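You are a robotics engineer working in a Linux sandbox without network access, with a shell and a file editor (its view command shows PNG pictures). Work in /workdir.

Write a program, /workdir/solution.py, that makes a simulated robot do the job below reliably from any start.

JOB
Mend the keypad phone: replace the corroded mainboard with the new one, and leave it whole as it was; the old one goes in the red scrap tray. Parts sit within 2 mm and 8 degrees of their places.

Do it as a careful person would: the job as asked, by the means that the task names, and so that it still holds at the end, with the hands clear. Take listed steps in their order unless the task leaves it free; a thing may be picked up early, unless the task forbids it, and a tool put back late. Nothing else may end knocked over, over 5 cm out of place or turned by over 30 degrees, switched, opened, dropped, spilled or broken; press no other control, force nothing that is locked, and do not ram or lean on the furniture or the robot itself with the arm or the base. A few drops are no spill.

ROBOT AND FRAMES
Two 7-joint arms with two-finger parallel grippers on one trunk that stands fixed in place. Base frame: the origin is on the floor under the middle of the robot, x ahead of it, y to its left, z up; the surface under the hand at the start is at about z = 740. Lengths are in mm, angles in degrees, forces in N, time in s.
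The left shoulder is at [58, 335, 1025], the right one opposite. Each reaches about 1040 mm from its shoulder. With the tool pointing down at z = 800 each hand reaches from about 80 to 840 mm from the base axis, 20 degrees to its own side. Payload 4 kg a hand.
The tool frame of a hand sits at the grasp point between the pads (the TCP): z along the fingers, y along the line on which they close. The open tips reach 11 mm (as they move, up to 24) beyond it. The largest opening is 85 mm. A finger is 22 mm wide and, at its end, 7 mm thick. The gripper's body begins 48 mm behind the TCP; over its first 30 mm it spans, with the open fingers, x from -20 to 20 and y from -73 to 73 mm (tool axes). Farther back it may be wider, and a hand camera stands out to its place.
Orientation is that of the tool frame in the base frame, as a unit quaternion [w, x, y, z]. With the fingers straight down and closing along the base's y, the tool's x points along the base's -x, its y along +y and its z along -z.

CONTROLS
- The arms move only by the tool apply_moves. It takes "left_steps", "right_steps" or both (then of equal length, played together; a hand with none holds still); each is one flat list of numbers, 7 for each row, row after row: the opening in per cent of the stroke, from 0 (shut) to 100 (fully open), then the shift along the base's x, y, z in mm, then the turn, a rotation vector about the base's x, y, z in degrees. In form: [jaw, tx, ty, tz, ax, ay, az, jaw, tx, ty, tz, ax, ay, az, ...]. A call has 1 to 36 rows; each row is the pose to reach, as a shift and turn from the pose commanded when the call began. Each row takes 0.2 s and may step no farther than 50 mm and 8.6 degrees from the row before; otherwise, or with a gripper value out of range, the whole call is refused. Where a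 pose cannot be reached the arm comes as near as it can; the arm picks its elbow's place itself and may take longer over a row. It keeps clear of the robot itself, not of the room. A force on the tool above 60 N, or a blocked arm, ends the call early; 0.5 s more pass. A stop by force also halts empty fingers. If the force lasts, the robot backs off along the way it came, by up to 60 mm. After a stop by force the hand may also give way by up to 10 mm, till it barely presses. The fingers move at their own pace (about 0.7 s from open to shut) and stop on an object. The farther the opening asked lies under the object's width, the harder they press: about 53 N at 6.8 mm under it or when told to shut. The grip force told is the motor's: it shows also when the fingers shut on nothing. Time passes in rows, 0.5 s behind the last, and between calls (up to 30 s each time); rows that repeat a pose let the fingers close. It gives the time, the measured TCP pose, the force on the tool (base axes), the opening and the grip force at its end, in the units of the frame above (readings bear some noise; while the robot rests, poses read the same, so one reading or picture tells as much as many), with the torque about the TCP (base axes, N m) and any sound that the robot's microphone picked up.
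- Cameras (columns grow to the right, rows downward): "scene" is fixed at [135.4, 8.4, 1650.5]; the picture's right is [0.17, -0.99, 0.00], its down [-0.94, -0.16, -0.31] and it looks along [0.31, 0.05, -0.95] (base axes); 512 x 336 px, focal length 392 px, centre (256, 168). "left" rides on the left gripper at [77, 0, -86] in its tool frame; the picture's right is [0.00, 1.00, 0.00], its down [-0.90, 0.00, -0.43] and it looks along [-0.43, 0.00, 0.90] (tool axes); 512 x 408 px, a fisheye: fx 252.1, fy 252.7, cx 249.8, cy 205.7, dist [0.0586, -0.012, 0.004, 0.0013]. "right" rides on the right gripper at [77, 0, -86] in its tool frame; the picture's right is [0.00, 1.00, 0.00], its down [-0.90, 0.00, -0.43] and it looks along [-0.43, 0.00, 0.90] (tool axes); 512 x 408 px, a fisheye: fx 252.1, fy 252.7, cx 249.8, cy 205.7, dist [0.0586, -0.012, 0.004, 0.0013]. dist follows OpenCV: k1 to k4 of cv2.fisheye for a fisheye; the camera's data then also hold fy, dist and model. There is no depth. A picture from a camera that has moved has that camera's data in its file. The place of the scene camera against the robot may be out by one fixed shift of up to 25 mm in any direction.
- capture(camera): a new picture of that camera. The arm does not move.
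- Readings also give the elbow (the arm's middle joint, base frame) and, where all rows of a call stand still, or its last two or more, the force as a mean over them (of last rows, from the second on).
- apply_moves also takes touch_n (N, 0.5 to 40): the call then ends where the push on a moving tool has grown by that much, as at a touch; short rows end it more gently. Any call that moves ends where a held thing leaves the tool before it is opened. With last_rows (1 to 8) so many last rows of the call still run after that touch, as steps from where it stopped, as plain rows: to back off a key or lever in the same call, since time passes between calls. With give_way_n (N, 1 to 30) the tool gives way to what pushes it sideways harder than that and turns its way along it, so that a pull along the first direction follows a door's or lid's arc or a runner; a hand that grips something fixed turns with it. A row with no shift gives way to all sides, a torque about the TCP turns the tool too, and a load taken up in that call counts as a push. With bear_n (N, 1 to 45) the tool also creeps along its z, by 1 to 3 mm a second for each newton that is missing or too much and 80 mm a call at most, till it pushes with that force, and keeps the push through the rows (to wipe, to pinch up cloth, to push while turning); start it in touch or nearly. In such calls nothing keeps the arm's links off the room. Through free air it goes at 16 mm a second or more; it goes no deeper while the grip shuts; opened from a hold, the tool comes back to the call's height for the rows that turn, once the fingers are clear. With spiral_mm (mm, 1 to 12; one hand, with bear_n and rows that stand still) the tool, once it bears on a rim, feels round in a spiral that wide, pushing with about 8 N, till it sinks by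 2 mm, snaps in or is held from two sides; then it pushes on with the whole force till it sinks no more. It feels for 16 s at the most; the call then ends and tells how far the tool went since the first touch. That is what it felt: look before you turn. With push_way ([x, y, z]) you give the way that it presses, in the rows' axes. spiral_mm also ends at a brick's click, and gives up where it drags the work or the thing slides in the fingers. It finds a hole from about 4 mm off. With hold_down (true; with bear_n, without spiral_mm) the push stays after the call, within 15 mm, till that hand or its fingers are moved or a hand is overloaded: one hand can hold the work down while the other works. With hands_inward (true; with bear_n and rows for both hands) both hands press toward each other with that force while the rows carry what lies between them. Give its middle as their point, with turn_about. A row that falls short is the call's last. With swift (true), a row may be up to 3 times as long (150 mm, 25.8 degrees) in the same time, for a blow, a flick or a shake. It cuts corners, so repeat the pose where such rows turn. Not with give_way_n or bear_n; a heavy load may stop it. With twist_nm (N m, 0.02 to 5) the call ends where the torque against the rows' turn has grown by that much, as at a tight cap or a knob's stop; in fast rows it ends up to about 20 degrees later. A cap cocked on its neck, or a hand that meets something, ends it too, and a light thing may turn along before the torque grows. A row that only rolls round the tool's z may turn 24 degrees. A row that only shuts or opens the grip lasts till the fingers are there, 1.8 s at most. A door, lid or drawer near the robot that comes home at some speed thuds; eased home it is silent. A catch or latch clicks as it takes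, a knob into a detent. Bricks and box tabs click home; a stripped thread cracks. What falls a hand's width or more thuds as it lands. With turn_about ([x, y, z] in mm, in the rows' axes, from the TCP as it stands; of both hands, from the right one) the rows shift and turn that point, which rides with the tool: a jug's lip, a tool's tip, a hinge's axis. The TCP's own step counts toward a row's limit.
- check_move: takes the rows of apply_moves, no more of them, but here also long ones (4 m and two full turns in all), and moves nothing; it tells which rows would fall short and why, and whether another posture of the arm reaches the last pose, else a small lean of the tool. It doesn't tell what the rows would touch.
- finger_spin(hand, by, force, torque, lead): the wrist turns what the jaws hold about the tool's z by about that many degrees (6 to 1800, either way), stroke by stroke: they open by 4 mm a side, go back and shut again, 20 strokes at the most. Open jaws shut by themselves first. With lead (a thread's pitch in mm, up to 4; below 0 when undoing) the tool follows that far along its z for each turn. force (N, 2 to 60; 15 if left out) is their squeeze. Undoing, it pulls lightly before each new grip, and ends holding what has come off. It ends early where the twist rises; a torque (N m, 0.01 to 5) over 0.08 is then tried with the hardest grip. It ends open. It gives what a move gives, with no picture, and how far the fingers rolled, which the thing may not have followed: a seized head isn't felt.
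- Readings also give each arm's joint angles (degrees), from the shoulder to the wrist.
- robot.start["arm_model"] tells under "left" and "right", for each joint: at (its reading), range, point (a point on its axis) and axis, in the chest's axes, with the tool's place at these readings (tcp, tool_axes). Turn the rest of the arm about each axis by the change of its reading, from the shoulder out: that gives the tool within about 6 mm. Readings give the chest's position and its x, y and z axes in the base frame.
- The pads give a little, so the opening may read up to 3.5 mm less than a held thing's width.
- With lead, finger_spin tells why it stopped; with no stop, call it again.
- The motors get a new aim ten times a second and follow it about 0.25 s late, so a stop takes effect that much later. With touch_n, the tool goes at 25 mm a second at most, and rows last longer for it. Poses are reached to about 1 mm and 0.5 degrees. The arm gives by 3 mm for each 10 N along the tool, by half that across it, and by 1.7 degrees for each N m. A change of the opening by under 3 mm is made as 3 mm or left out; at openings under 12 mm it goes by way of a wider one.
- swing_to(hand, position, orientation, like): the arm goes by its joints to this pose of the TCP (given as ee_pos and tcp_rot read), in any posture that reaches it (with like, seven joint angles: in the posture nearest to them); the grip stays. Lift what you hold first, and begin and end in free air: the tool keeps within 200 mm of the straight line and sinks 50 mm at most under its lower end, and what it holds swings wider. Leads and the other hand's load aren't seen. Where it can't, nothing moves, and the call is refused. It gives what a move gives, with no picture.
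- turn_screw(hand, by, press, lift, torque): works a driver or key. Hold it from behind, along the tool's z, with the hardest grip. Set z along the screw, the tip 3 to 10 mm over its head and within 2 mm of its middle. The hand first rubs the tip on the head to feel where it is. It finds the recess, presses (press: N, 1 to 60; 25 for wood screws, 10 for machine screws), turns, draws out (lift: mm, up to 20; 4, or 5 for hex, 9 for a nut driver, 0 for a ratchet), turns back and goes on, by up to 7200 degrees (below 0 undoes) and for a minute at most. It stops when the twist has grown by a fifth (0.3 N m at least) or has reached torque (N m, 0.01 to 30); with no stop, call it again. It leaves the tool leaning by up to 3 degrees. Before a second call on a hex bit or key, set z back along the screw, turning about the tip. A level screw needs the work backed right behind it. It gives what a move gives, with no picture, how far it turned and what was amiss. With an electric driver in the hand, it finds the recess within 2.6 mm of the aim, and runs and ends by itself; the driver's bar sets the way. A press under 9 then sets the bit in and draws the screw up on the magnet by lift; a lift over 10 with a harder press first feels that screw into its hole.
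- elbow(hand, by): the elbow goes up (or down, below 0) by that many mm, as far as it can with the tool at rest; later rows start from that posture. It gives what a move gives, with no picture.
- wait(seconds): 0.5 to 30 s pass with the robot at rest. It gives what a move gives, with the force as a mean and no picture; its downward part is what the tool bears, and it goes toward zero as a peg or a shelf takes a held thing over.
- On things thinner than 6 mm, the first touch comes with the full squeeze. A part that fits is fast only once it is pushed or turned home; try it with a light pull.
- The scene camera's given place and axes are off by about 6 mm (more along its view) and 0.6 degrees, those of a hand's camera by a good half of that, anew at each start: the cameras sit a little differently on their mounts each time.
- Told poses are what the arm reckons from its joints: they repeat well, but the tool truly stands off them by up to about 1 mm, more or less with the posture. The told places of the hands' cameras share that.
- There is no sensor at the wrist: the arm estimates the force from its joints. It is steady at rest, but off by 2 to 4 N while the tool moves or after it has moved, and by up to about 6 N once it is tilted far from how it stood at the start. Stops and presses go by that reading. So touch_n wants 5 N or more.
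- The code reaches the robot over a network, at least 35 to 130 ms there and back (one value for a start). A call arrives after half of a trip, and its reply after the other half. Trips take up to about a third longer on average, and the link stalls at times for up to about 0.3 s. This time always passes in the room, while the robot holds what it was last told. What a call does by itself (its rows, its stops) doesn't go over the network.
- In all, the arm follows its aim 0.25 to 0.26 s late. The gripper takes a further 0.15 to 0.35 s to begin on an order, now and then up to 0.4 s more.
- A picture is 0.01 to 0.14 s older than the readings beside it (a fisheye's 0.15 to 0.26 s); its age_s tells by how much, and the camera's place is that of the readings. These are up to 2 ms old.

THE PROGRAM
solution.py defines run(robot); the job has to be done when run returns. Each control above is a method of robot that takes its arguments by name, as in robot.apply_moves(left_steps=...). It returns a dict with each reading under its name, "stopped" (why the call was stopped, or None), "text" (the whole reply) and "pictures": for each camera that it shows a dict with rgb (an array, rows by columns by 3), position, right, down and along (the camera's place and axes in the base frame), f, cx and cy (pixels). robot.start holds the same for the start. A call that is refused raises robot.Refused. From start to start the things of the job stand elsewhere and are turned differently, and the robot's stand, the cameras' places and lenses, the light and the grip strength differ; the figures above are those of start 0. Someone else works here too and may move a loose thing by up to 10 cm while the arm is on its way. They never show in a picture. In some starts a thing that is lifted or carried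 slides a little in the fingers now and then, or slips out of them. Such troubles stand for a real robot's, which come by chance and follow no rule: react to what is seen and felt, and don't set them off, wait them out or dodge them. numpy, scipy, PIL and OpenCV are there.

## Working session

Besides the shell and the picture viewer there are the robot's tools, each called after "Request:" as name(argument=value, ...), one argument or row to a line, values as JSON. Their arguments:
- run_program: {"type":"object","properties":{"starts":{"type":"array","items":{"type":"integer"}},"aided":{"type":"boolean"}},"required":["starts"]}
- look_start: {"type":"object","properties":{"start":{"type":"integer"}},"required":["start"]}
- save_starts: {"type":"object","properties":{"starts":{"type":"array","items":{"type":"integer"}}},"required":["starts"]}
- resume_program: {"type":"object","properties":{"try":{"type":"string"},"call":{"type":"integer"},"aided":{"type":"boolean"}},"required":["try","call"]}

Start 0 reads:
time_s: 0.0
left_ee_pos: [483.8, 247.2, 1072.8]
left_tcp_rot: [0.0, 0.0, 1.0, 0.0]
left_wrist_force: [0.0, 0.0, 0.0]
left_wrist_torque: [0.0, 0.0, 0.0]
left_opening: 85.0
left_grip_force: 0.0
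left_joint angles: [-21.8, 23.7, -50.1, 80.4, 18.0, 84.2, 152.3]
left_elbow: [210.0, 398.0, 1411.9]
right_ee_pos: [438.1, -140.2, 1065.7]
right_tcp_rot: [0.0, 0.0, 1.0, 0.0]
right_wrist_force: [0.0, 0.0, 0.0]
right_wrist_torque: [0.0, 0.0, 0.0]
right_opening: 85.0
right_grip_force: 0.0
right_joint angles: [-2.1, 20.3, -41.2, 83.3, 13.4, 81.3, 140.7]
right_elbow: [201.1, -341.9, 1420.9]
chest position: [-0.1, 0.0, 1024.7]
chest axes: [[1.0, 0.0, 0.0], [0.0, 1.0, 0.0], [0.0, 0.0, 1.0]]
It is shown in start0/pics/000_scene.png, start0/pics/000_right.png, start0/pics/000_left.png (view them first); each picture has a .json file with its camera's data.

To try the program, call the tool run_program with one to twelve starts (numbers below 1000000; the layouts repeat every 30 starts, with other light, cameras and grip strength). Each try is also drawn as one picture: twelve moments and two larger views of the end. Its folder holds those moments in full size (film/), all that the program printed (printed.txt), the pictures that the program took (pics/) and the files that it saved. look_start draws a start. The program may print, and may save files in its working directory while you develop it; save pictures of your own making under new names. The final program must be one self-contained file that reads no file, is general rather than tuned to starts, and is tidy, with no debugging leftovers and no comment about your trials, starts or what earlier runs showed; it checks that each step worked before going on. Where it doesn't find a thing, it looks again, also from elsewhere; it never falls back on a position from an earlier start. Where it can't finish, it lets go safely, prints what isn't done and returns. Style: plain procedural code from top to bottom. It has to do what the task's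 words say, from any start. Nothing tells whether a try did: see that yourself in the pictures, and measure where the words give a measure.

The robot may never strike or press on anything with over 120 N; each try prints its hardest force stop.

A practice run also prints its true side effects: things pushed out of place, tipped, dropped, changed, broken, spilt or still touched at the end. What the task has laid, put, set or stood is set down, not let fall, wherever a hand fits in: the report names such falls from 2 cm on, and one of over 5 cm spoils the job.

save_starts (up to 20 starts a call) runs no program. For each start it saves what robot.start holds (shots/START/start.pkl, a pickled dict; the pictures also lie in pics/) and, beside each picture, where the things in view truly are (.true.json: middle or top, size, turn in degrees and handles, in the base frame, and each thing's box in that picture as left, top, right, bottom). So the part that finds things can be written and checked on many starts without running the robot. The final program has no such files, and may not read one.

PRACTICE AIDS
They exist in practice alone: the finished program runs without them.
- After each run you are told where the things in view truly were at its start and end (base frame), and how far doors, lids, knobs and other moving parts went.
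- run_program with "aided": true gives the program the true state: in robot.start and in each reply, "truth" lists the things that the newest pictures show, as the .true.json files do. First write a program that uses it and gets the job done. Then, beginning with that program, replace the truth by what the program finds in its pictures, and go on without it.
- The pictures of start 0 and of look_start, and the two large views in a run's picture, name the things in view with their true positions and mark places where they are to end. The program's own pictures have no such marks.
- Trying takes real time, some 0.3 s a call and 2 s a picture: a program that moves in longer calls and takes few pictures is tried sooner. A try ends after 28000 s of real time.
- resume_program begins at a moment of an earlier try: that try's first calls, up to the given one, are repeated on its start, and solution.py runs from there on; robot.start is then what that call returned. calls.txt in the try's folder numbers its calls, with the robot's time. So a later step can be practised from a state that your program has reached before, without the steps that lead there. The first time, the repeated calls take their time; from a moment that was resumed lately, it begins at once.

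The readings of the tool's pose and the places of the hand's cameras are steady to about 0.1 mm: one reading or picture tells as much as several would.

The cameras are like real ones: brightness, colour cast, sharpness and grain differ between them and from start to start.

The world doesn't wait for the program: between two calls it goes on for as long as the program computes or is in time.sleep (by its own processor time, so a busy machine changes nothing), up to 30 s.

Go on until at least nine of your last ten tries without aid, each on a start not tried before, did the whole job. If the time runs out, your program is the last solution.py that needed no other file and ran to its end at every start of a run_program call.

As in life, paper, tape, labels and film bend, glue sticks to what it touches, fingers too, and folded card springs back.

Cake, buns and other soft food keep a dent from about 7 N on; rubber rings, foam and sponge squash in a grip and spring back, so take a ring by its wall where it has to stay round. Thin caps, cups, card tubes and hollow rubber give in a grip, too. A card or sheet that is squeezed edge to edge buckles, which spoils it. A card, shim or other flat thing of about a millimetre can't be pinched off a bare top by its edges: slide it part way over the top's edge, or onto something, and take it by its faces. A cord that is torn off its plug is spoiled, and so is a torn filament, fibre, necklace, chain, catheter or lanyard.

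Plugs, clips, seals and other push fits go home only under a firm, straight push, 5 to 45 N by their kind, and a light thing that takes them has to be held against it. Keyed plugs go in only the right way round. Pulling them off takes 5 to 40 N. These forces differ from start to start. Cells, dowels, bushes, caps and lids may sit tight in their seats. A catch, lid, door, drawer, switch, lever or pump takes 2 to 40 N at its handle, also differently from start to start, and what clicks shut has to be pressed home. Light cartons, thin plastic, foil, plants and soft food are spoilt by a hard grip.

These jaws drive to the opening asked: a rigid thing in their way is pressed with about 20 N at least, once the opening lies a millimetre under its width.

```bash
cd /workdir; ls -laR . | head -50; cat start0/pics/*.json
```

```text
.:
total 16
drwxr-xr-x  4 agent agent 4096 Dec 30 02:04 .
drwxr-xr-x 22 root  root  4096 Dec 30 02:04 ..
drwxr-xr-x  2 agent agent 4096 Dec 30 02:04 pics
drwxr-xr-x  3 agent agent 4096 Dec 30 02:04 start0

./pics:
total 8
drwxr-xr-x 2 agent agent 4096 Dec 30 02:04 .
drwxr-xr-x 4 agent agent 4096 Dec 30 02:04 ..

./start0:
total 12
drwxr-xr-x 3 agent agent 4096 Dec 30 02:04 .
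drwxr-xr-x 4 agent agent 4096 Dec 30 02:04 ..
drwxr-xr-x 2 agent agent 4096 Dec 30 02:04 pics

./start0/pics:
total 832
drwxr-xr-x 2 agent agent   4096 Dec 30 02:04 .
drwxr-xr-x 3 agent agent   4096 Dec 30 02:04 ..
-rw-r--r-- 1 agent agent    267 Jan  1  1970 000_left.json
-rw-r--r-- 1 agent agent 274391 Jan  1  1970 000_left.png
-rw-r--r-- 1 agent agent    268 Jan  1  1970 000_right.json
-rw-r--r-- 1 agent agent 300943 Jan  1  1970 000_right.png
-rw-r--r-- 1 agent agent    194 Jan  1  1970 000_scene.json
-rw-r--r-- 1 agent agent 250599 Jan  1  1970 000_scene.png
{"position": [407.2, 246.5, 1159.1], "right": [0.0002, 1.0, -0.0019], "down": [0.9025, 0.0006, 0.4308], "along": [0.4308, -0.0019, -0.9025], "f": 252.1, "cx": 249.8, "cy": 205.7, "fy": 252.7, "dist": [0.0586, -0.012, 0.004, 0.0013], "model": "fisheye", "age_s": 0.21}{"position": [360.8, -140.9, 1151.6], "right": [0.0007, 1.0, -0.0017], "down": [0.9021, 0.0002, 0.4315], "along": [0.4315, -0.0019, -0.9021], "f": 252.1, "cx": 249.8, "cy": 205.7, "fy": 252.7, "dist": [0.0586, -0.012, 0.004, 0.0013], "model": "fisheye", "age_s": 0.21}{"position": [135.4, 8.4, 1650.5], "right": [0.1704, -0.9854, 0.0], "down": [-0.9356, -0.1618, -0.3137], "along": [0.3091, 0.0534, -0.9495], "f": 392.1, "cx": 256.0, "cy": 168.0, "age_s": 0.016}
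```

View /workdir/start0/pics/000_scene.png

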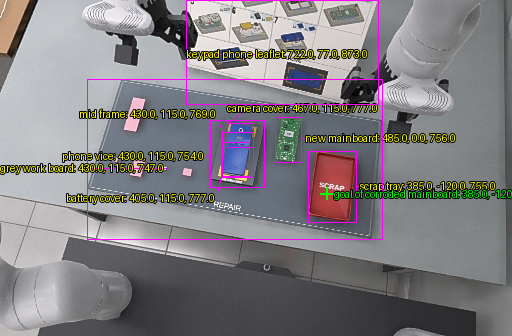

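View /workdir/start0/pics/000_right.png

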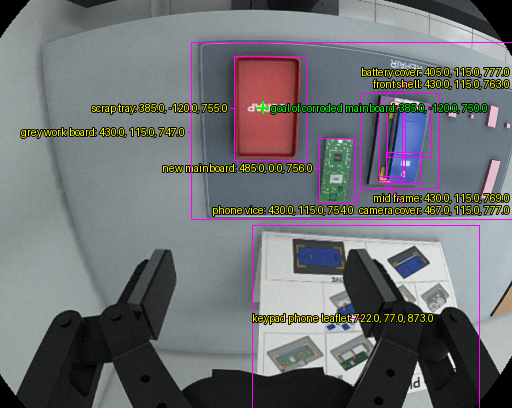

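View /workdir/start0/pics/000_left.png

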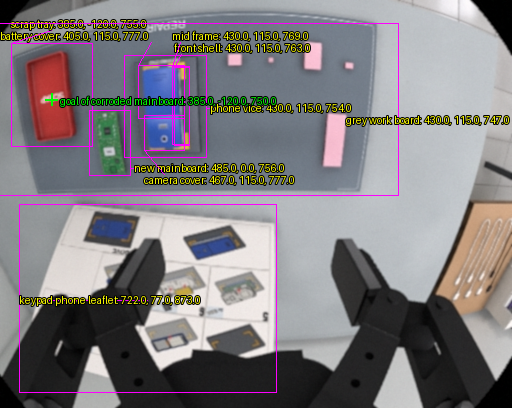

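Request:
save_starts(
  starts=[0,1,2,3,4,5,6,7,8,9,10,11,12,13,14,15,16,17,18,19],
)

```text
shots/0: start.pkl, pics/000_scene.true.json, pics/000_right.true.json, pics/000_left.true.json
shots/1: start.pkl, pics/000_scene.true.json, pics/000_right.true.json, pics/000_left.true.json
shots/2: start.pkl, pics/000_scene.true.json, pics/000_right.true.json, pics/000_left.true.json
shots/3: start.pkl, pics/000_scene.true.json, pics/000_right.true.json, pics/000_left.true.json
shots/4: start.pkl, pics/000_scene.true.json, pics/000_right.true.json, pics/000_left.true.json
shots/5: start.pkl, pics/000_scene.true.json, pics/000_right.true.json, pics/000_left.true.json
shots/6: start.pkl, pics/000_scene.true.json, pics/000_right.true.json, pics/000_left.true.json
shots/7: start.pkl, pics/000_scene.true.json, pics/000_right.true.json, pics/000_left.true.json
shots/8: start.pkl, pics/000_scene.true.json, pics/000_right.true.json, pics/000_left.true.json
shots/9: start.pkl, pics/000_scene.true.json, pics/000_right.true.json, pics/000_left.true.json
shots/10: start.pkl, pics/000_scene.true.json, pics/000_right.true.json, pics/000_left.true.json
shots/11: start.pkl, pics/000_scene.true.json, pics/000_right.true.json, pics/000_left.true.json
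shots/12: start.pkl, pics/000_scene.true.json, pics/000_right.true.json, pics/000_left.true.json
shots/13: start.pkl, pics/000_scene.true.json, pics/000_right.true.json, pics/000_left.true.json
shots/14: start.pkl, pics/000_scene.true.json, pics/000_right.true.json, pics/000_left.true.json
shots/15: start.pkl, pics/000_scene.true.json, pics/000_right.true.json, pics/000_left.true.json
shots/16: start.pkl, pics/000_scene.true.json, pics/000_right.true.json, pics/000_left.true.json
shots/17: start.pkl, pics/000_scene.true.json, pics/000_right.true.json, pics/000_left.true.json
shots/18: start.pkl, pics/000_scene.true.json, pics/000_right.true.json, pics/000_left.true.json
shots/19: start.pkl, pics/000_scene.true.json, pics/000_right.true.json, pics/000_left.true.json
```

```bash
cd /workdir; ls -R shots | head -40; cat shots/0/pics/*scene*true.json; nproc; free -g; python3 -c "import cv2, scipy, numpy, PIL; print(cv2.__version__, scipy.__version__, numpy.__version__, PIL.__version__)"; pip list 2>/dev/null
```

```text
shots:
0
1
10
11
12
13
14
15
16
17
18
19
2
3
4
5
6
7
8
9

shots/0:
pics
start.pkl

shots/0/pics:
000_left.json
000_left.png
000_left.true.json
000_right.json
000_right.png
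000_right.true.json
000_scene.json
000_scene.png
000_scene.true.json

shots/1:
pics
start.pkl
{"time_s": 0.0, "things": [{"name": "new mainboard", "centre": [485.0, 0.0, 756.0], "size": [46.0, 112.0, 5.0], "yaw": -90.0, "tilt": 0, "foot_top_z": [754.0, 759.0], "box": [275, 117, 301, 162]}, {"name": "front shell", "centre": [430.0, 115.0, 763.0], "size": [54.0, 124.0, 10.0], "yaw": -90.0, "tilt": 0, "foot_top_z": [758.0, 768.0]}, {"name": "mid frame", "centre": [430.0, 115.0, 769.0], "size": [54.0, 124.0, 12.0], "yaw": -90.0, "tilt": 0, "foot_top_z": [763.0, 775.0], "box": [222, 132, 253, 177]}, {"name": "battery cover", "centre": [405.0, 115.0, 777.0], "size": [54.0, 74.0, 8.0], "yaw": -90.0, "tilt": 0, "foot_top_z": [773.0, 781.0], "box": [221, 142, 249, 176]}, {"name": "camera cover", "centre": [467.0, 115.0, 777.0], "size": [54.0, 50.0, 8.0], "yaw": -90.0, "tilt": 0, "foot_top_z": [773.0, 781.0], "box": [227, 123, 253, 147]}, {"name": "red scrap tray", "top": [385.0, -120.0, 750.0], "size": [88.0, 148.0], "yaw": -90.0}, {"name": "scrap tray", "centre": [385.0, -120.0, 755.0], "size": [96.0, 156.0, 18.0], "yaw": -90.0, "tilt": 0, "foot_top_z": [746.0, 764.0], "box": [308, 151, 356, 222]}, {"name": "phone vice", "centre": [430.0, 115.0, 754.0], "size": [104.0, 156.0, 16.0], "yaw": -90.0, "tilt": 0, "foot_top_z": [746.0, 762.0], "box": [210, 120, 264, 187]}, {"name": "grey work board", "centre": [430.0, 115.0, 747.0], "size": [680.0, 300.0, 14.0], "yaw": -90.0, "tilt": 0, "foot_top_z": [740.0, 754.0], "box": [87, 79, 382, 239]}, {"name": "keypad phone leaflet", "centre": [722.0, 77.0, 873.0], "size": [420.0, 193.0, 265.0], "yaw": -95.0, "tilt": 0, "foot_top_z": [740.0, 1005.0], "box": [186, 0, 378, 104]}]}2
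               total        used        free      shared  buff/cache   available
Mem:               3           0           3           0           0           3
Swap:              0           0           0
4.12.0 1.16.1 2.3.5 12.3.0
```

```bash
cd /workdir; python3 -c "
import pickle, json
s=pickle.load(open('shots/0/start.pkl','rb'))
for k,v in s.items():
    if k=='pictures':
        for c,p in v.items(): print(c,{a:(b if a!='rgb' else b.shape) for a,b in p.items()})
    else: print(k, v)
for i in range(20):
    t=json.load(open(f'shots/{i}/pics/000_scene.true.json'))
    print(i, [(x['name'][:9], x.get('centre',x.get('top')), x['yaw']) for x in t['things'] if x['name'] in ('new mainboard','phone vice','scrap tray','grey work board','keypad phone leaflet')])
"

```

```text
stopped None
text time_s: 0.0
left_ee_pos: [483.8, 247.2, 1072.8]
left_tcp_rot: [0.0, 0.0, 1.0, 0.0]
left_wrist_force: [0.0, 0.0, 0.0]
left_wrist_torque: [0.0, 0.0, 0.0]
left_opening: 85.0
left_grip_force: 0.0
left_joint angles: [-21.8, 23.7, -50.1, 80.4, 18.0, 84.2, 152.3]
left_elbow: [210.0, 398.0, 1411.9]
right_ee_pos: [438.1, -140.2, 1065.7]
right_tcp_rot: [0.0, 0.0, 1.0, 0.0]
right_wrist_force: [0.0, 0.0, 0.0]
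right_wrist_torque: [0.0, 0.0, 0.0]
right_opening: 85.0
right_grip_force: 0.0
right_joint angles: [-2.1, 20.3, -41.2, 83.3, 13.4, 81.3, 140.7]
right_elbow: [201.1, -341.9, 1420.9]
chest position: [-0.1, 0.0, 1024.7]
chest axes: [[1.0, 0.0, 0.0], [0.0, 1.0, 0.0], [0.0, 0.0, 1.0]]
time_s 0.0
left_ee_pos [483.8, 247.2, 1072.8]
left_tcp_rot [0.0, 0.0, 1.0, 0.0]
left_wrist_force [0.0, 0.0, 0.0]
left_wrist_torque [0.0, 0.0, 0.0]
left_opening 85.0
left_grip_force 0.0
left_joint angles [-21.8, 23.7, -50.1, 80.4, 18.0, 84.2, 152.3]
left_elbow [210.0, 398.0, 1411.9]
right_ee_pos [438.1, -140.2, 1065.7]
right_tcp_rot [0.0, 0.0, 1.0, 0.0]
right_wrist_force [0.0, 0.0, 0.0]
right_wrist_torque [0.0, 0.0, 0.0]
right_opening 85.0
right_grip_force 0.0
right_joint angles [-2.1, 20.3, -41.2, 83.3, 13.4, 81.3, 140.7]
right_elbow [201.1, -341.9, 1420.9]
chest position [-0.1, 0.0, 1024.7]
chest axes [[1.0, 0.0, 0.0], [0.0, 1.0, 0.0], [0.0, 0.0, 1.0]]
scene {'position': array([ 135.4,    8.4, 1650.5]), 'right': array([ 0.1704, -0.9854,  0.    ]), 'down': array([-0.9356, -0.1618, -0.3137]), 'along': array([ 0.3091,  0.0534, -0.9495]), 'f': 392.1, 'cx': 256.0, 'cy': 168.0, 'age_s': 0.016, 'rgb': (336, 512, 3)}
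right {'position': array([ 360.8, -140.9, 1151.6]), 'right': array([ 7.0e-04,  1.0e+00, -1.7e-03]), 'down': array([9.021e-01, 2.000e-04, 4.315e-01]), 'along': array([ 0.4315, -0.0019, -0.9021]), 'f': 252.1, 'cx': 249.8, 'cy': 205.7, 'fy': 252.7, 'dist': array([ 0.0586, -0.012 ,  0.004 ,  0.0013]), 'model': 'fisheye', 'age_s': 0.21, 'rgb': (408, 512, 3)}
left {'position': array([ 407.2,  246.5, 1159.1]), 'right': array([ 2.0e-04,  1.0e+00, -1.9e-03]), 'down': array([9.025e-01, 6.000e-04, 4.308e-01]), 'along': array([ 0.4308, -0.0019, -0.9025]), 'f': 252.1, 'cx': 249.8, 'cy': 205.7, 'fy': 252.7, 'dist': array([ 0.0586, -0.012 ,  0.004 ,  0.0013]), 'model': 'fisheye', 'age_s': 0.21, 'rgb': (408, 512, 3)}
arm_model {'left': {'at': [-21.79, 23.67, -50.09, 80.41, 18.02, 84.2, 152.3], 'range': [[-175.0, 175.0], [-126.0, 126.0], [-175.0, 175.0], [2.0, 145.0], [-175.0, 175.0], [-117.0, 117.0], [-175.0, 175.0]], 'point': [[60.0, 330.0, -128.4], [58.0, 335.0, 0.0], [134.1, 372.3, 192.7], [209.8, 398.1, 387.3], [390.8, 296.3, 368.2], [484.0, 247.2, 357.4], [483.9, 247.0, 190.0]], 'axis': [[0.0, 0.0, -1.0], [-0.3712, 0.9286, 0.0], [0.3727, 0.149, 0.9159], [0.4142, 0.8565, -0.3079], [0.8809, -0.4624, -0.1014], [0.4648, 0.8854, -0.0001], [-0.0004, 0.0001, -1.0]], 'slides': [False, False, False, False, False, False, False], 'tcp': [483.8, 247.0, 47.9], 'tool_axes': [[-1.0, -0.0001, 0.0004], [-0.0001, 1.0, 0.0001], [-0.0004, 0.0001, -1.0]]}, 'right': {'at': [-2.15, 20.26, -41.21, 83.34, 13.35, 81.35, 140.69], 'range': [[-175.0, 175.0], [-126.0, 126.0], [-175.0, 175.0], [2.0, 145.0], [-175.0, 175.0], [-117.0, 117.0], [-175.0, 175.0]], 'point': [[60.0, -330.0, -128.4], [59.8, -335.4, 0.0], [132.4, -344.5, 197.4], [201.4, -342.3, 396.2], [357.1, -206.8, 366.4], [438.0, -140.3, 350.5], [438.0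, -140.2, 183.0]], 'axis': [[0.0, 0.0, 1.0], [0.0374, 0.9993, 0.0], [-0.346, 0.013, -0.9381], [-0.5895, 0.7749, 0.2281], [-0.7651, -0.6262, 0.15], [-0.6334, 0.7738, -0.0002], [-0.0005, -0.0002, 1.0]], 'slides': [False, False, False, False, False, False, False], 'tcp': [438.1, -140.1, 41.0], 'tool_axes': [[-1.0, 0.0002, -0.0005], [0.0002, 1.0, 0.0002], [0.0005, 0.0002, -1.0]]}}
0 [('new mainb', [485.0, 0.0, 756.0], -90.0), ('scrap tra', [385.0, -120.0, 755.0], -90.0), ('phone vic', [430.0, 115.0, 754.0], -90.0), ('grey work', [430.0, 115.0, 747.0], -90.0), ('keypad ph', [722.0, 77.0, 873.0], -95.0)]
1 [('new mainb', [435.0, 50.0, 756.0], -90.0), ('scrap tra', [335.0, -70.0, 755.0], -90.0), ('keypad ph', [700.0, 119.0, 873.0], -95.0), ('phone vic', [380.0, 165.0, 754.0], -90.0), ('grey work', [380.0, 165.0, 747.0], -90.0)]
2 [('new mainb', [485.0, 50.0, 756.0], -90.0), ('scrap tra', [385.0, -70.0, 755.0], -90.0), ('phone vic', [430.0, 165.0, 754.0], -90.0), ('grey work', [430.0, 165.0, 747.0], -90.0), ('keypad ph', [725.0, 239.0, 873.0], -89.0)]
3 [('new mainb', [535.0, 0.0, 756.0], -90.0), ('scrap tra', [435.0, -120.0, 755.0], -90.0), ('phone vic', [480.0, 115.0, 754.0], -90.0), ('grey work', [480.0, 115.0, 747.0], -90.0), ('keypad ph', [803.0, 133.0, 873.0], -98.0)]
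4 [('new mainb', [435.0, 0.0, 756.0], -90.0), ('keypad ph', [670.0, 51.0, 873.0], -85.0), ('scrap tra', [335.0, -120.0, 755.0], -90.0), ('phone vic', [380.0, 115.0, 754.0], -90.0), ('grey work', [380.0, 115.0, 747.0], -90.0)]
5 [('new mainb', [435.0, 0.0, 756.0], -90.0), ('scrap tra', [335.0, -120.0, 755.0], -90.0), ('keypad ph', [653.0, 107.0, 873.0], -88.0), ('phone vic', [380.0, 115.0, 754.0], -90.0), ('grey work', [380.0, 115.0, 747.0], -90.0)]
6 [('new mainb', [435.0, 0.0, 756.0], -90.0), ('scrap tra', [335.0, -120.0, 755.0], -90.0), ('phone vic', [380.0, 115.0, 754.0], -90.0), ('grey work', [380.0, 115.0, 747.0], -90.0), ('keypad ph', [667.0, 45.0, 873.0], -86.0)]
7 [('new mainb', [485.0, -100.0, 756.0], -90.0), ('phone vic', [430.0, 15.0, 754.0], -90.0), ('grey work', [430.0, 15.0, 747.0], -90.0), ('scrap tra', [385.0, -220.0, 755.0], -90.0), ('keypad ph', [759.0, 28.0, 873.0], -80.0)]
8 [('new mainb', [435.0, 0.0, 756.0], -90.0), ('keypad ph', [655.0, 101.0, 873.0], -89.0), ('scrap tra', [335.0, -120.0, 755.0], -90.0), ('phone vic', [380.0, 115.0, 754.0], -90.0), ('grey work', [380.0, 115.0, 747.0], -90.0)]
9 [('new mainb', [435.0, -50.0, 756.0], -90.0), ('keypad ph', [684.0, 73.0, 873.0], -100.0), ('phone vic', [380.0, 65.0, 754.0], -90.0), ('grey work', [380.0, 65.0, 747.0], -90.0), ('scrap tra', [335.0, -170.0, 755.0], -90.0)]
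10 [('new mainb', [435.0, 0.0, 756.0], -90.0), ('scrap tra', [335.0, -120.0, 755.0], -90.0), ('keypad ph', [707.0, 104.0, 873.0], -88.0), ('phone vic', [380.0, 115.0, 754.0], -90.0), ('grey work', [380.0, 115.0, 747.0], -90.0)]
11 [('new mainb', [435.0, 0.0, 756.0], -90.0), ('scrap tra', [335.0, -120.0, 755.0], -90.0), ('phone vic', [380.0, 115.0, 754.0], -90.0), ('grey work', [380.0, 115.0, 747.0], -90.0), ('keypad ph', [699.0, 104.0, 873.0], -88.0)]
12 [('new mainb', [435.0, 0.0, 756.0], -90.0), ('keypad ph', [696.0, 161.0, 873.0], -87.0), ('phone vic', [380.0, 115.0, 754.0], -90.0), ('grey work', [380.0, 115.0, 747.0], -90.0), ('scrap tra', [335.0, -120.0, 755.0], -90.0)]
13 [('new mainb', [485.0, 50.0, 756.0], -90.0), ('scrap tra', [385.0, -70.0, 755.0], -90.0), ('phone vic', [430.0, 165.0, 754.0], -90.0), ('keypad ph', [728.0, 177.0, 873.0], -96.0), ('grey work', [430.0, 165.0, 747.0], -90.0)]
14 [('new mainb', [435.0, 0.0, 756.0], -90.0), ('scrap tra', [335.0, -120.0, 755.0], -90.0), ('keypad ph', [686.0, 55.0, 873.0], -97.0), ('phone vic', [380.0, 115.0, 754.0], -90.0), ('grey work', [380.0, 115.0, 747.0], -90.0)]
15 [('new mainb', [485.0, 50.0, 756.0], -90.0), ('scrap tra', [385.0, -70.0, 755.0], -90.0), ('phone vic', [430.0, 165.0, 754.0], -90.0), ('grey work', [430.0, 165.0, 747.0], -90.0), ('keypad ph', [745.0, 227.0, 873.0], -88.0)]
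16 [('new mainb', [535.0, -50.0, 756.0], -90.0), ('scrap tra', [435.0, -170.0, 755.0], -90.0), ('phone vic', [480.0, 65.0, 754.0], -90.0), ('grey work', [480.0, 65.0, 747.0], -90.0), ('keypad ph', [783.0, 15.0, 873.0], -86.0)]
17 [('new mainb', [435.0, 0.0, 756.0], -90.0), ('keypad ph', [673.0, 84.0, 873.0], -86.0), ('phone vic', [380.0, 115.0, 754.0], -90.0), ('grey work', [380.0, 115.0, 747.0], -90.0), ('scrap tra', [335.0, -120.0, 755.0], -90.0)]
18 [('new mainb', [435.0, 0.0, 756.0], -90.0), ('scrap tra', [335.0, -120.0, 755.0], -90.0), ('keypad ph', [656.0, 127.0, 873.0], -92.0), ('phone vic', [380.0, 115.0, 754.0], -90.0), ('grey work', [380.0, 115.0, 747.0], -90.0)]
19 [('new mainb', [485.0, 50.0, 756.0], -90.0), ('scrap tra', [385.0, -70.0, 755.0], -90.0), ('phone vic', [430.0, 165.0, 754.0], -90.0), ('grey work', [430.0, 165.0, 747.0], -90.0), ('keypad ph', [723.0, 198.0, 873.0], -97.0)]
```

```bash
cd /workdir; python3 -c "
from PIL import Image
ims=[Image.open(f'shots/{i}/pics/000_scene.png') for i in range(12)]
W=Image.new('RGB',(512*3,336*4))
for i,m in enumerate(ims): W.paste(m,((i%3)*512,(i//3)*336))
W.save('pics/m_scene.png')
"

```

```text
(no output)
```

View /workdir/pics/m_scene.png

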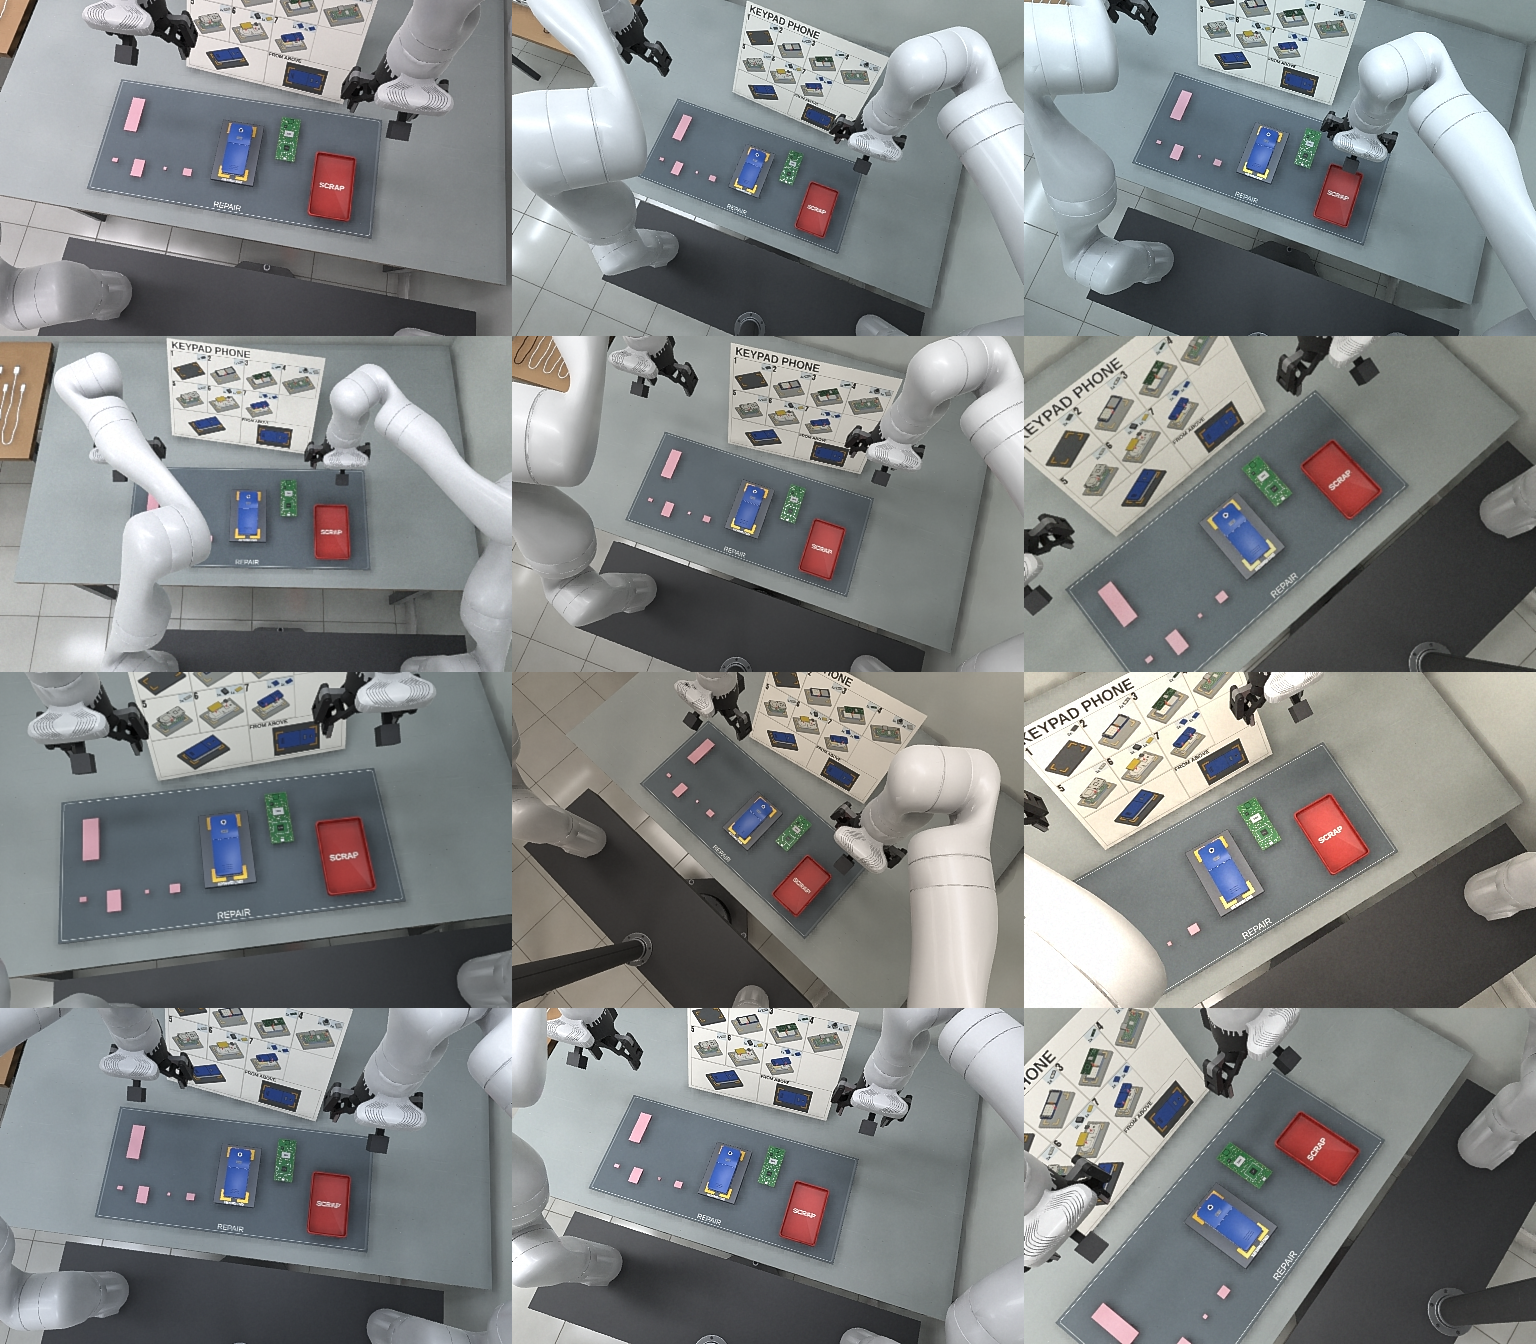

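Request:
save_starts(
  starts=[20,21,22,23,24,25,26,27,28,29],
)

```text
shots/20: start.pkl, pics/000_scene.true.json, pics/000_right.true.json, pics/000_left.true.json
shots/21: start.pkl, pics/000_scene.true.json, pics/000_right.true.json, pics/000_left.true.json
shots/22: start.pkl, pics/000_scene.true.json, pics/000_right.true.json, pics/000_left.true.json
shots/23: start.pkl, pics/000_scene.true.json, pics/000_right.true.json, pics/000_left.true.json
shots/24: start.pkl, pics/000_scene.true.json, pics/000_right.true.json, pics/000_left.true.json
shots/25: start.pkl, pics/000_scene.true.json, pics/000_right.true.json, pics/000_left.true.json
shots/26: start.pkl, pics/000_scene.true.json, pics/000_right.true.json, pics/000_left.true.json
shots/27: start.pkl, pics/000_scene.true.json, pics/000_right.true.json, pics/000_left.true.json
shots/28: start.pkl, pics/000_scene.true.json, pics/000_right.true.json, pics/000_left.true.json
shots/29: start.pkl, pics/000_scene.true.json, pics/000_right.true.json, pics/000_left.true.json
```

```bash
cd /workdir; python3 -c "
import pickle, json
for i in range(30):
    s=pickle.load(open(f'shots/{i}/start.pkl','rb'))
    t=json.load(open(f'shots/{i}/pics/000_scene.true.json'))
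    d={x['name']:x for x in t['things']}
    print(i, d['phone vice']['centre'], d['phone vice']['yaw'], d.get('keypad phone leaflet',{}).get('centre'), s['left_ee_pos'], s['right_ee_pos'], s['left_tcp_rot'], s['chest position'], [n for n in d if n not in ('new mainboard','front shell','mid frame','battery cover','camera cover','red scrap tray','scrap tray','phone vice','grey work board','keypad phone leaflet')])
"
cat shots/0/pics/000_left.true.json
```

```text
0 [430.0, 115.0, 754.0] -90.0 [722.0, 77.0, 873.0] [483.8, 247.2, 1072.8] [438.1, -140.2, 1065.7] [0.0, 0.0, 1.0, 0.0] [-0.1, 0.0, 1024.7] []
1 [380.0, 165.0, 754.0] -90.0 [700.0, 119.0, 873.0] [450.2, 436.6, 1089.2] [453.5, -76.6, 1048.8] [0.001, -0.001, 1.0, 0.0] [-0.2, -0.2, 1024.7] []
2 [430.0, 165.0, 754.0] -90.0 [725.0, 239.0, 873.0] [552.6, 510.5, 1009.0] [457.9, -41.8, 983.8] [0.0, 0.0, 1.0, 0.0] [0.2, 0.0, 1024.7] []
3 [480.0, 115.0, 754.0] -90.0 [803.0, 133.0, 873.0] [512.8, 361.0, 1051.8] [534.7, -94.6, 994.7] [0.001, 0.0, 1.0, 0.0] [0.1, 0.1, 1024.8] []
4 [380.0, 115.0, 754.0] -90.0 [670.0, 51.0, 873.0] [552.6, 356.0, 1007.7] [525.2, -138.9, 1012.2] [0.001, 0.0, 1.0, -0.001] [0.0, 0.1, 1024.9] []
5 [380.0, 115.0, 754.0] -90.0 [653.0, 107.0, 873.0] [495.7, 383.4, 999.0] [443.4, -121.8, 1047.6] [-0.001, 0.0, 1.0, 0.0] [0.1, -0.1, 1024.9] []
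6 [380.0, 115.0, 754.0] -90.0 [667.0, 45.0, 873.0] [468.0, 276.6, 1022.6] [446.8, -108.3, 1047.4] [0.001, 0.0, 1.0, 0.0] [0.1, 0.1, 1024.8] []
7 [430.0, 15.0, 754.0] -90.0 [759.0, 28.0, 873.0] [517.6, 165.7, 999.6] [488.6, -238.5, 1047.6] [0.0, 0.0, 1.0, 0.0] [0.1, -0.0, 1024.9] []
8 [380.0, 115.0, 754.0] -90.0 [655.0, 101.0, 873.0] [506.2, 349.5, 1062.2] [533.9, -98.6, 993.2] [0.0, 0.0, 1.0, -0.001] [0.1, -0.1, 1024.9] []
9 [380.0, 65.0, 754.0] -90.0 [684.0, 73.0, 873.0] [493.9, 226.9, 1004.1] [430.8, -159.8, 1075.6] [0.0, 0.0, 1.0, 0.0] [0.0, 0.1, 1024.7] []
10 [380.0, 115.0, 754.0] -90.0 [707.0, 104.0, 873.0] [493.9, 386.8, 988.1] [516.7, -169.8, 996.6] [0.001, -0.001, 1.0, 0.0] [0.1, -0.0, 1024.8] []
11 [380.0, 115.0, 754.0] -90.0 [699.0, 104.0, 873.0] [471.4, 271.8, 1063.5] [455.9, -60.3, 1016.8] [0.002, -0.002, 1.0, 0.002] [-0.3, -0.0, 1024.5] []
12 [380.0, 115.0, 754.0] -90.0 [696.0, 161.0, 873.0] [472.3, 268.1, 1002.0] [451.3, -88.9, 1082.1] [0.001, 0.0, 1.0, 0.0] [-0.0, -0.1, 1024.7] []
13 [430.0, 165.0, 754.0] -90.0 [728.0, 177.0, 873.0] [537.4, 485.2, 1003.7] [372.9, -49.3, 1076.2] [0.001, 0.0, 1.0, 0.0] [-0.2, -0.2, 1024.9] []
14 [380.0, 115.0, 754.0] -90.0 [686.0, 55.0, 873.0] [500.9, 391.5, 1026.2] [453.8, -74.3, 1058.9] [0.001, 0.0, 1.0, 0.0] [-0.1, -0.0, 1024.9] []
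15 [430.0, 165.0, 754.0] -90.0 [745.0, 227.0, 873.0] [516.9, 392.9, 1008.8] [375.9, -18.0, 1004.3] [0.001, 0.0, 1.0, 0.0] [-0.0, 0.2, 1024.8] []
16 [480.0, 65.0, 754.0] -90.0 [783.0, 15.0, 873.0] [481.3, 251.5, 1065.3] [419.4, -189.5, 1084.0] [0.0, 0.0, 1.0, 0.0] [-0.2, -0.0, 1024.8] []
17 [380.0, 115.0, 754.0] -90.0 [673.0, 84.0, 873.0] [477.3, 259.7, 1021.2] [531.7, -111.4, 1018.1] [0.0, 0.0, 1.0, 0.0] [-0.1, 0.0, 1024.7] []
18 [380.0, 115.0, 754.0] -90.0 [656.0, 127.0, 873.0] [475.5, 264.1, 1087.6] [529.0, -124.2, 1003.7] [0.001, -0.001, 1.0, 0.0] [-0.2, 0.1, 1024.9] []
19 [430.0, 165.0, 754.0] -90.0 [723.0, 198.0, 873.0] [453.3, 433.0, 1034.4] [376.1, -18.4, 1008.3] [0.0, 0.0, 1.0, 0.0] [0.1, -0.0, 1024.6] []
20 [430.0, 65.0, 754.0] -90.0 [747.0, 13.0, 873.0] [427.2, 170.3, 1080.4] [434.4, -150.5, 1086.3] [0.0, 0.0, 1.0, 0.0] [-0.0, 0.1, 1024.7] []
21 [380.0, 65.0, 754.0] -90.0 [695.0, 26.0, 873.0] [507.8, 193.0, 1047.3] [430.2, -161.9, 1054.3] [0.0, 0.0, 1.0, 0.0] [0.2, 0.0, 1024.7] []
22 [480.0, 165.0, 754.0] -90.0 [782.0, 266.0, 873.0] [517.2, 354.8, 1054.2] [530.9, -118.4, 1001.9] [0.001, 0.0, 1.0, 0.0] [0.0, -0.1, 1024.8] []
23 [380.0, 115.0, 754.0] -90.0 [690.0, 83.0, 873.0] [525.7, 398.6, 1027.3] [438.1, -140.4, 1050.3] [0.0, 0.0, 1.0, 0.0] [0.0, -0.1, 1024.8] []
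24 [380.0, 65.0, 754.0] -90.0 [673.0, -16.0, 873.0] [494.2, 226.0, 1017.0] [494.5, -224.2, 996.2] [0.001, 0.001, 1.0, 0.0] [-0.2, -0.1, 1024.8] []
25 [480.0, 165.0, 754.0] -90.0 [761.0, 168.0, 873.0] [429.8, 333.1, 1069.9] [454.1, -70.5, 1025.5] [0.001, -0.001, 1.0, -0.001] [0.0, 0.0, 1024.8] []
26 [480.0, 165.0, 754.0] -90.0 [765.0, 240.0, 873.0] [462.0, 285.1, 1069.6] [374.7, -34.4, 1030.6] [0.001, 0.0, 1.0, -0.001] [0.0, 0.1, 1024.9] []
27 [380.0, 115.0, 754.0] -90.0 [678.0, 241.0, 873.0] [500.8, 395.3, 1068.5] [528.7, -125.9, 996.2] [0.0, 0.0, 1.0, 0.0] [0.2, 0.0, 1024.8] []
28 [380.0, 115.0, 754.0] -90.0 [682.0, 209.0, 873.0] [470.5, 345.1, 1017.7] [373.1, -46.3, 1066.0] [0.0, 0.0, 1.0, 0.0] [0.1, 0.0, 1024.7] []
29 [480.0, 165.0, 754.0] -90.0 [789.0, 263.0, 873.0] [444.6, 312.7, 1090.4] [450.0, -91.8, 1061.4] [0.0, 0.0, 1.0, 0.0] [0.0, -0.1, 1024.6] []
{"time_s": 0.0, "things": [{"name": "new mainboard", "centre": [485.0, 0.0, 756.0], "size": [46.0, 112.0, 5.0], "yaw": -90.0, "tilt": 0, "foot_top_z": [754.0, 759.0], "box": [89, 110, 130, 175]}, {"name": "front shell", "centre": [430.0, 115.0, 763.0], "size": [54.0, 124.0, 10.0], "yaw": -90.0, "tilt": 0, "foot_top_z": [758.0, 768.0], "box": [174, 67, 189, 145]}, {"name": "mid frame", "centre": [430.0, 115.0, 769.0], "size": [54.0, 124.0, 12.0], "yaw": -90.0, "tilt": 0, "foot_top_z": [763.0, 775.0], "box": [172, 66, 189, 144]}, {"name": "battery cover", "centre": [405.0, 115.0, 777.0], "size": [54.0, 74.0, 8.0], "yaw": -90.0, "tilt": 0, "foot_top_z": [773.0, 781.0], "box": [138, 65, 184, 118]}, {"name": "camera cover", "centre": [467.0, 115.0, 777.0], "size": [54.0, 50.0, 8.0], "yaw": -90.0, "tilt": 0, "foot_top_z": [773.0, 781.0], "box": [144, 115, 184, 150]}, {"name": "red scrap tray", "top": [385.0, -120.0, 750.0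], "size": [88.0, 148.0], "yaw": -90.0}, {"name": "scrap tray", "centre": [385.0, -120.0, 755.0], "size": [96.0, 156.0, 18.0], "yaw": -90.0, "tilt": 0, "foot_top_z": [746.0, 764.0], "box": [11, 43, 92, 146]}, {"name": "phone vice", "centre": [430.0, 115.0, 754.0], "size": [104.0, 156.0, 16.0], "yaw": -90.0, "tilt": 0, "foot_top_z": [746.0, 762.0], "box": [124, 55, 206, 157]}, {"name": "grey work board", "centre": [430.0, 115.0, 747.0], "size": [680.0, 300.0, 14.0], "yaw": -90.0, "tilt": 0, "foot_top_z": [740.0, 754.0], "box": [-9, 23, 398, 195]}, {"name": "keypad phone leaflet", "centre": [722.0, 77.0, 873.0], "size": [420.0, 193.0, 265.0], "yaw": -95.0, "tilt": 0, "foot_top_z": [740.0, 1005.0], "box": [19, 204, 276, 392]}]}
```

```bash
mkdir -p /workdir/dev && cd /workdir && cat > dev/base.py <<'EOF'
import numpy as np, cv2, pickle
from scipy.spatial.transform import Rotation as Rot
S = {}
def q2R(q): return Rot.from_quat([q[1],q[2],q[3],q[0]])
def R2q(R):
    q=R.as_quat(); return [q[3],q[0],q[1],q[2]]
DOWN = q2R([0,0,1,0])
def init(robot):
    S['robot']=robot; S['r']=robot.start
    for h in ('left','right'):
        S[h]=dict(p=np.array(robot.start[h+'_ee_pos'],float),R=q2R(robot.start[h+'_tcp_rot']),jaw=robot.start[h+'_opening']/0.85)
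def note(r):
    S['r']=r; return r
def pose(h):
    r=S['r']; return np.array(r[h+'_ee_pos'],float), q2R(r[h+'_tcp_rot'])
def brief(h,tag=''):
    r=S['r']
    print(tag, 't',r['time_s'], 'p',r[h+'_ee_pos'],'q',r[h+'_tcp_rot'],'F',r[h+'_wrist_force'],'T',r[h+'_wrist_torque'],'op',r[h+'_opening'],'g',r[h+'_grip_force'],'stop',r['stopped'], flush=True)
def move(h,p=None,R=None,jaw=None,step=40,hold=0,**kw):
    c=S[h]
    p=c['p'] if p is None else np.array(p,float); R=c['R'] if R is None else R
    jaw=c['jaw'] if jaw is None else jaw
    d=p-c['p']; rv=(R*c['R'].inv()).as_rotvec(degrees=True)
    n=int(max(1,np.ceil(np.linalg.norm(d)/step),np.ceil(np.linalg.norm(rv)/8)))
    if n+hold>36:
        f=30/n
        move(h,c['p']+d*f,Rot.from_rotvec(rv*f,degrees=True)*c['R'],jaw,step,**kw)
        return move(h,p,R,jaw,step,hold,**kw)
    rows=[]
    for i in list(range(1,n+1))+[n]*hold: rows+= [float(min(100,max(0,jaw)))]+list(map(float,d*i/n))+list(map(float,rv*i/n))
    r=note(S['robot'].apply_moves(**{h+'_steps':rows},**kw))
    c['jaw']=jaw
    if r['stopped'] : c['p'],c['R']=pose(h)
    else: c['p'],c['R']=p,R
    return r
CAM=np.array([77,0,-86.])
def cam_pose(target, direction, dist, right=(0,1,0), off=0):
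    # tool pose that puts the hand camera at dist from target, looking along direction
    a=np.array(direction,float); a/=np.linalg.norm(a)
    r=np.array(right,float); r-=a*(r@a); r/=np.linalg.norm(r)
    d=np.cross(a,r)
    M=np.stack([r,d,a],1)
    Ct=np.array([[0,1,0],[-0.9025,0,-0.4308],[-0.4308,0,0.9025]]).T
    R=Rot.from_matrix(M)*Rot.from_euler('x',-off,degrees=True)*Rot.from_matrix(Ct).inv()
    pc=np.array(target)-a*dist
    return pc-R.apply(CAM),R
def snap(cam,name=None):
    r=note(S['robot'].capture(camera=cam))
    p=r['pictures'][cam]
    if name:
        pickle.dump(dict(pic=p,truth=r.get('truth'),r={k:v for k,v in r.items() if k not in('pictures','truth')}),open(name+'.pkl','wb'))
    return p
EOF
cat > dev/e1.py <<'EOF'
def run(robot):
    init(robot)
    h='right'
    move('left',[400,400,1050])
    c=np.array([722,77,873.]); yaw=np.radians(-5)
    n=np.array([-0.85*np.cos(yaw),-0.85*np.sin(yaw),0.53]); u=np.array([np.sin(yaw),-np.cos(yaw),0]); v=np.cross(n,u)
    print(n,u,v)
    p,R=cam_pose(c,-n,330,right=-u,off=12)
    r=move(h,p,R,hold=2); print(r['text']); print(r.keys(), r['pictures'].keys())
    snap(h,'leaf_all')
    for j,b in enumerate((70,-10,-90)):
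        for i,a in enumerate((-150,-50,50,150)):
            p,R=cam_pose(c+u*a+v*b,-n+np.array([0,0,-0.15*j]),175,right=-u,off=15)
            move(h,p,R,hold=2); brief(h)
            snap(h,f'leaf_{j}{i}')
    move(h,[400,115,950],DOWN)
    for k,(d,dist) in enumerate([((0,0,-1),170),((0.4,0,-1),160),((0,0.7,-1),170),((0,-0.7,-1),170)]):
        p,R=cam_pose([430,115,775],d,dist,off=12)
        move(h,p,R,hold=2); brief(h); snap(h,f'phone_{k}')
        move(h,[400,115,950],DOWN)
    p,R=cam_pose([485,0,756],(0,0,-1),170,off=12)
    move(h,p,R,hold=2); brief(h); snap(h,f'board')
    r=robot.capture(camera=h); print(r['text']); print(r.get('truth'))
EOF
cat dev/base.py dev/e1.py > solution.py
```

```text
(no output)
```

Request:
run_program(
  starts=[0],
  aided=true,
)

```text
start 0: the program ran to its end; ended at 48 s after 43 calls; force stops 0; side effects: none; picture: runs/003_start0/film.png
truly, at the start (base frame, mm): new mainboard middle [485.0, 0.0, 756.0], turned -90.0 degrees; front shell middle [430.0, 115.0, 763.0], turned -90.0 degrees; mid frame middle [430.0, 115.0, 769.0], turned -90.0 degrees; battery cover middle [405.0, 115.0, 777.0], turned -90.0 degrees; camera cover middle [467.0, 115.0, 777.0], turned -90.0 degrees; red scrap tray top [385.0, -120.0, 750.0], turned -90.0 degrees; scrap tray middle [385.0, -120.0, 755.0], turned -90.0 degrees; phone vice middle [430.0, 115.0, 754.0], turned -90.0 degrees; grey work board middle [430.0, 115.0, 747.0], turned -90.0 degrees; keypad phone leaflet middle [722.0, 77.0, 873.0], turned -95.0 degrees
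truly, at the end (base frame, mm): new mainboard middle [485.0, 0.0, 756.0], turned -90.0 degrees; front shell middle [430.0, 115.0, 763.0], turned -90.0 degrees; mid frame middle [430.0, 115.0, 769.0], turned -90.0 degrees; battery cover middle [405.0, 115.0, 777.0], turned -90.0 degrees; camera cover middle [467.0, 115.0, 777.0], turned -90.0 degrees; red scrap tray top [385.0, -120.0, 750.0], turned -90.0 degrees; scrap tray middle [385.0, -120.0, 755.0], turned -90.0 degrees; phone vice middle [430.0, 115.0, 754.0], turned -90.0 degrees; grey work board middle [430.0, 115.0, 747.0], turned -90.0 degrees; keypad phone leaflet middle [722.0, 77.0, 873.0], turned -95.0 degrees
 0.041, 0.952, -0.012] F [-0.6, -3.2, 1.6] T [0.2, 0.2, 0.16] op 85.0 g 0.0 stop None
 t 24.2 p [643.5, 114.8, 894.3] q [0.3, 0.041, 0.953, -0.011] F [0.0, -0.7, -1.4] T [-0.08, -0.01, 0.03] op 85.0 g 0.1 stop None
 t 25.8 p [635.0, 15.2, 894.2] q [0.3, 0.04, 0.953, -0.011] F [0.1, -2.3, -1.6] T [0.0, -0.08, 0.24] op 85.0 g 0.2 stop None
 t 27.4 p [626.0, -84.5, 894.6] q [0.3, 0.041, 0.953, -0.011] F [0.1, -1.7, -1.0] T [0.01, 0.07, 0.05] op 85.0 g 0.1 stop None
 t 32.9 p [462.4, 98.6, 845.4] q [-0.119, 0.0, 0.993, 0.003] F [0.7, -2.1, 0.8] T [0.06, 0.14, -0.08] op 85.0 g 0.0 stop None
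 t 36.9 p [437.7, 98.5, 850.9] q [0.071, 0.002, 0.998, 0.001] F [0.2, -1.4, -0.8] T [0.09, 0.08, 0.01] op 85.0 g 0.1 stop None
 t 40.0 p [463.2, 59.0, 832.1] q [-0.113, -0.035, 0.946, 0.302] F [0.8, -0.8, 1.0] T [-0.17, 0.21, 0.16] op 85.0 g 0.1 stop None
 t 43.6 p [436.7, 125.8, 868.7] q [-0.08, 0.026, 0.975, -0.206] F [0.1, -2.7, 0.6] T [0.19, -0.09, 0.0] op 85.0 g 0.0 stop None
 t 47.9 p [491.8, -29.0, 862.0] q [-0.083, -0.001, 0.992, 0.097] F [0.9, -0.9, -0.3] T [0.04, 0.21, -0.1] op 85.0 g 0.0 stop None
taken
[{'name': 'new mainboard', 'centre': [485.0, 0.0, 756.0], 'size': [46.0, 112.0, 5.0], 'yaw': -90.0, 'tilt': 0, 'foot_top_z': [754.0, 759.0]}, {'name': 'front shell', 'centre': [430.0, 115.0, 763.0], 'size': [54.0, 124.0, 10.0], 'yaw': -90.0, 'tilt': 0, 'foot_top_z': [758.0, 768.0]}, {'name': 'mid frame', 'centre': [430.0, 115.0, 769.0], 'size': [54.0, 124.0, 12.0], 'yaw': -90.0, 'tilt': 0, 'foot_top_z': [763.0, 775.0]}, {'name': 'battery cover', 'centre': [405.0, 115.0, 777.0], 'size': [54.0, 74.0, 8.0], 'yaw': -90.0, 'tilt': 0, 'foot_top_z': [773.0, 781.0]}, {'name': 'camera cover', 'centre': [467.0, 115.0, 777.0], 'size': [54.0, 50.0, 8.0], 'yaw': -90.0, 'tilt': 0, 'foot_top_z': [773.0, 781.0]}, {'name': 'red scrap tray', 'top': [385.0, -120.0, 750.0], 'size': [88.0, 148.0], 'yaw': -90.0}, {'name': 'scrap tray', 'centre': [385.0, -120.0, 755.0], 'size': [96.0, 156.0, 18.0], 'yaw': -90.0, 'tilt': 0, 'foot_top_z': [746.0, 764.0]}, {'name': 'phone vice', 'centre': [430.0, 115.0, 754.0], 'size': [104.0, 156.0, 16.0], 'yaw': -90.0, 'tilt': 0, 'foot_top_z': [746.0, 762.0]}, {'name': 'grey work board', 'centre': [430.0, 115.0, 747.0], 'size': [680.0, 300.0, 14.0], 'yaw': -90.0, 'tilt': 0, 'foot_top_z': [740.0, 754.0]}, {'name': 'keypad phone leaflet', 'centre': [722.0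, 77.0, 873.0], 'size': [420.0, 193.0, 265.0], 'yaw': -95.0, 'tilt': 0, 'foot_top_z': [740.0, 1005.0]}]
```

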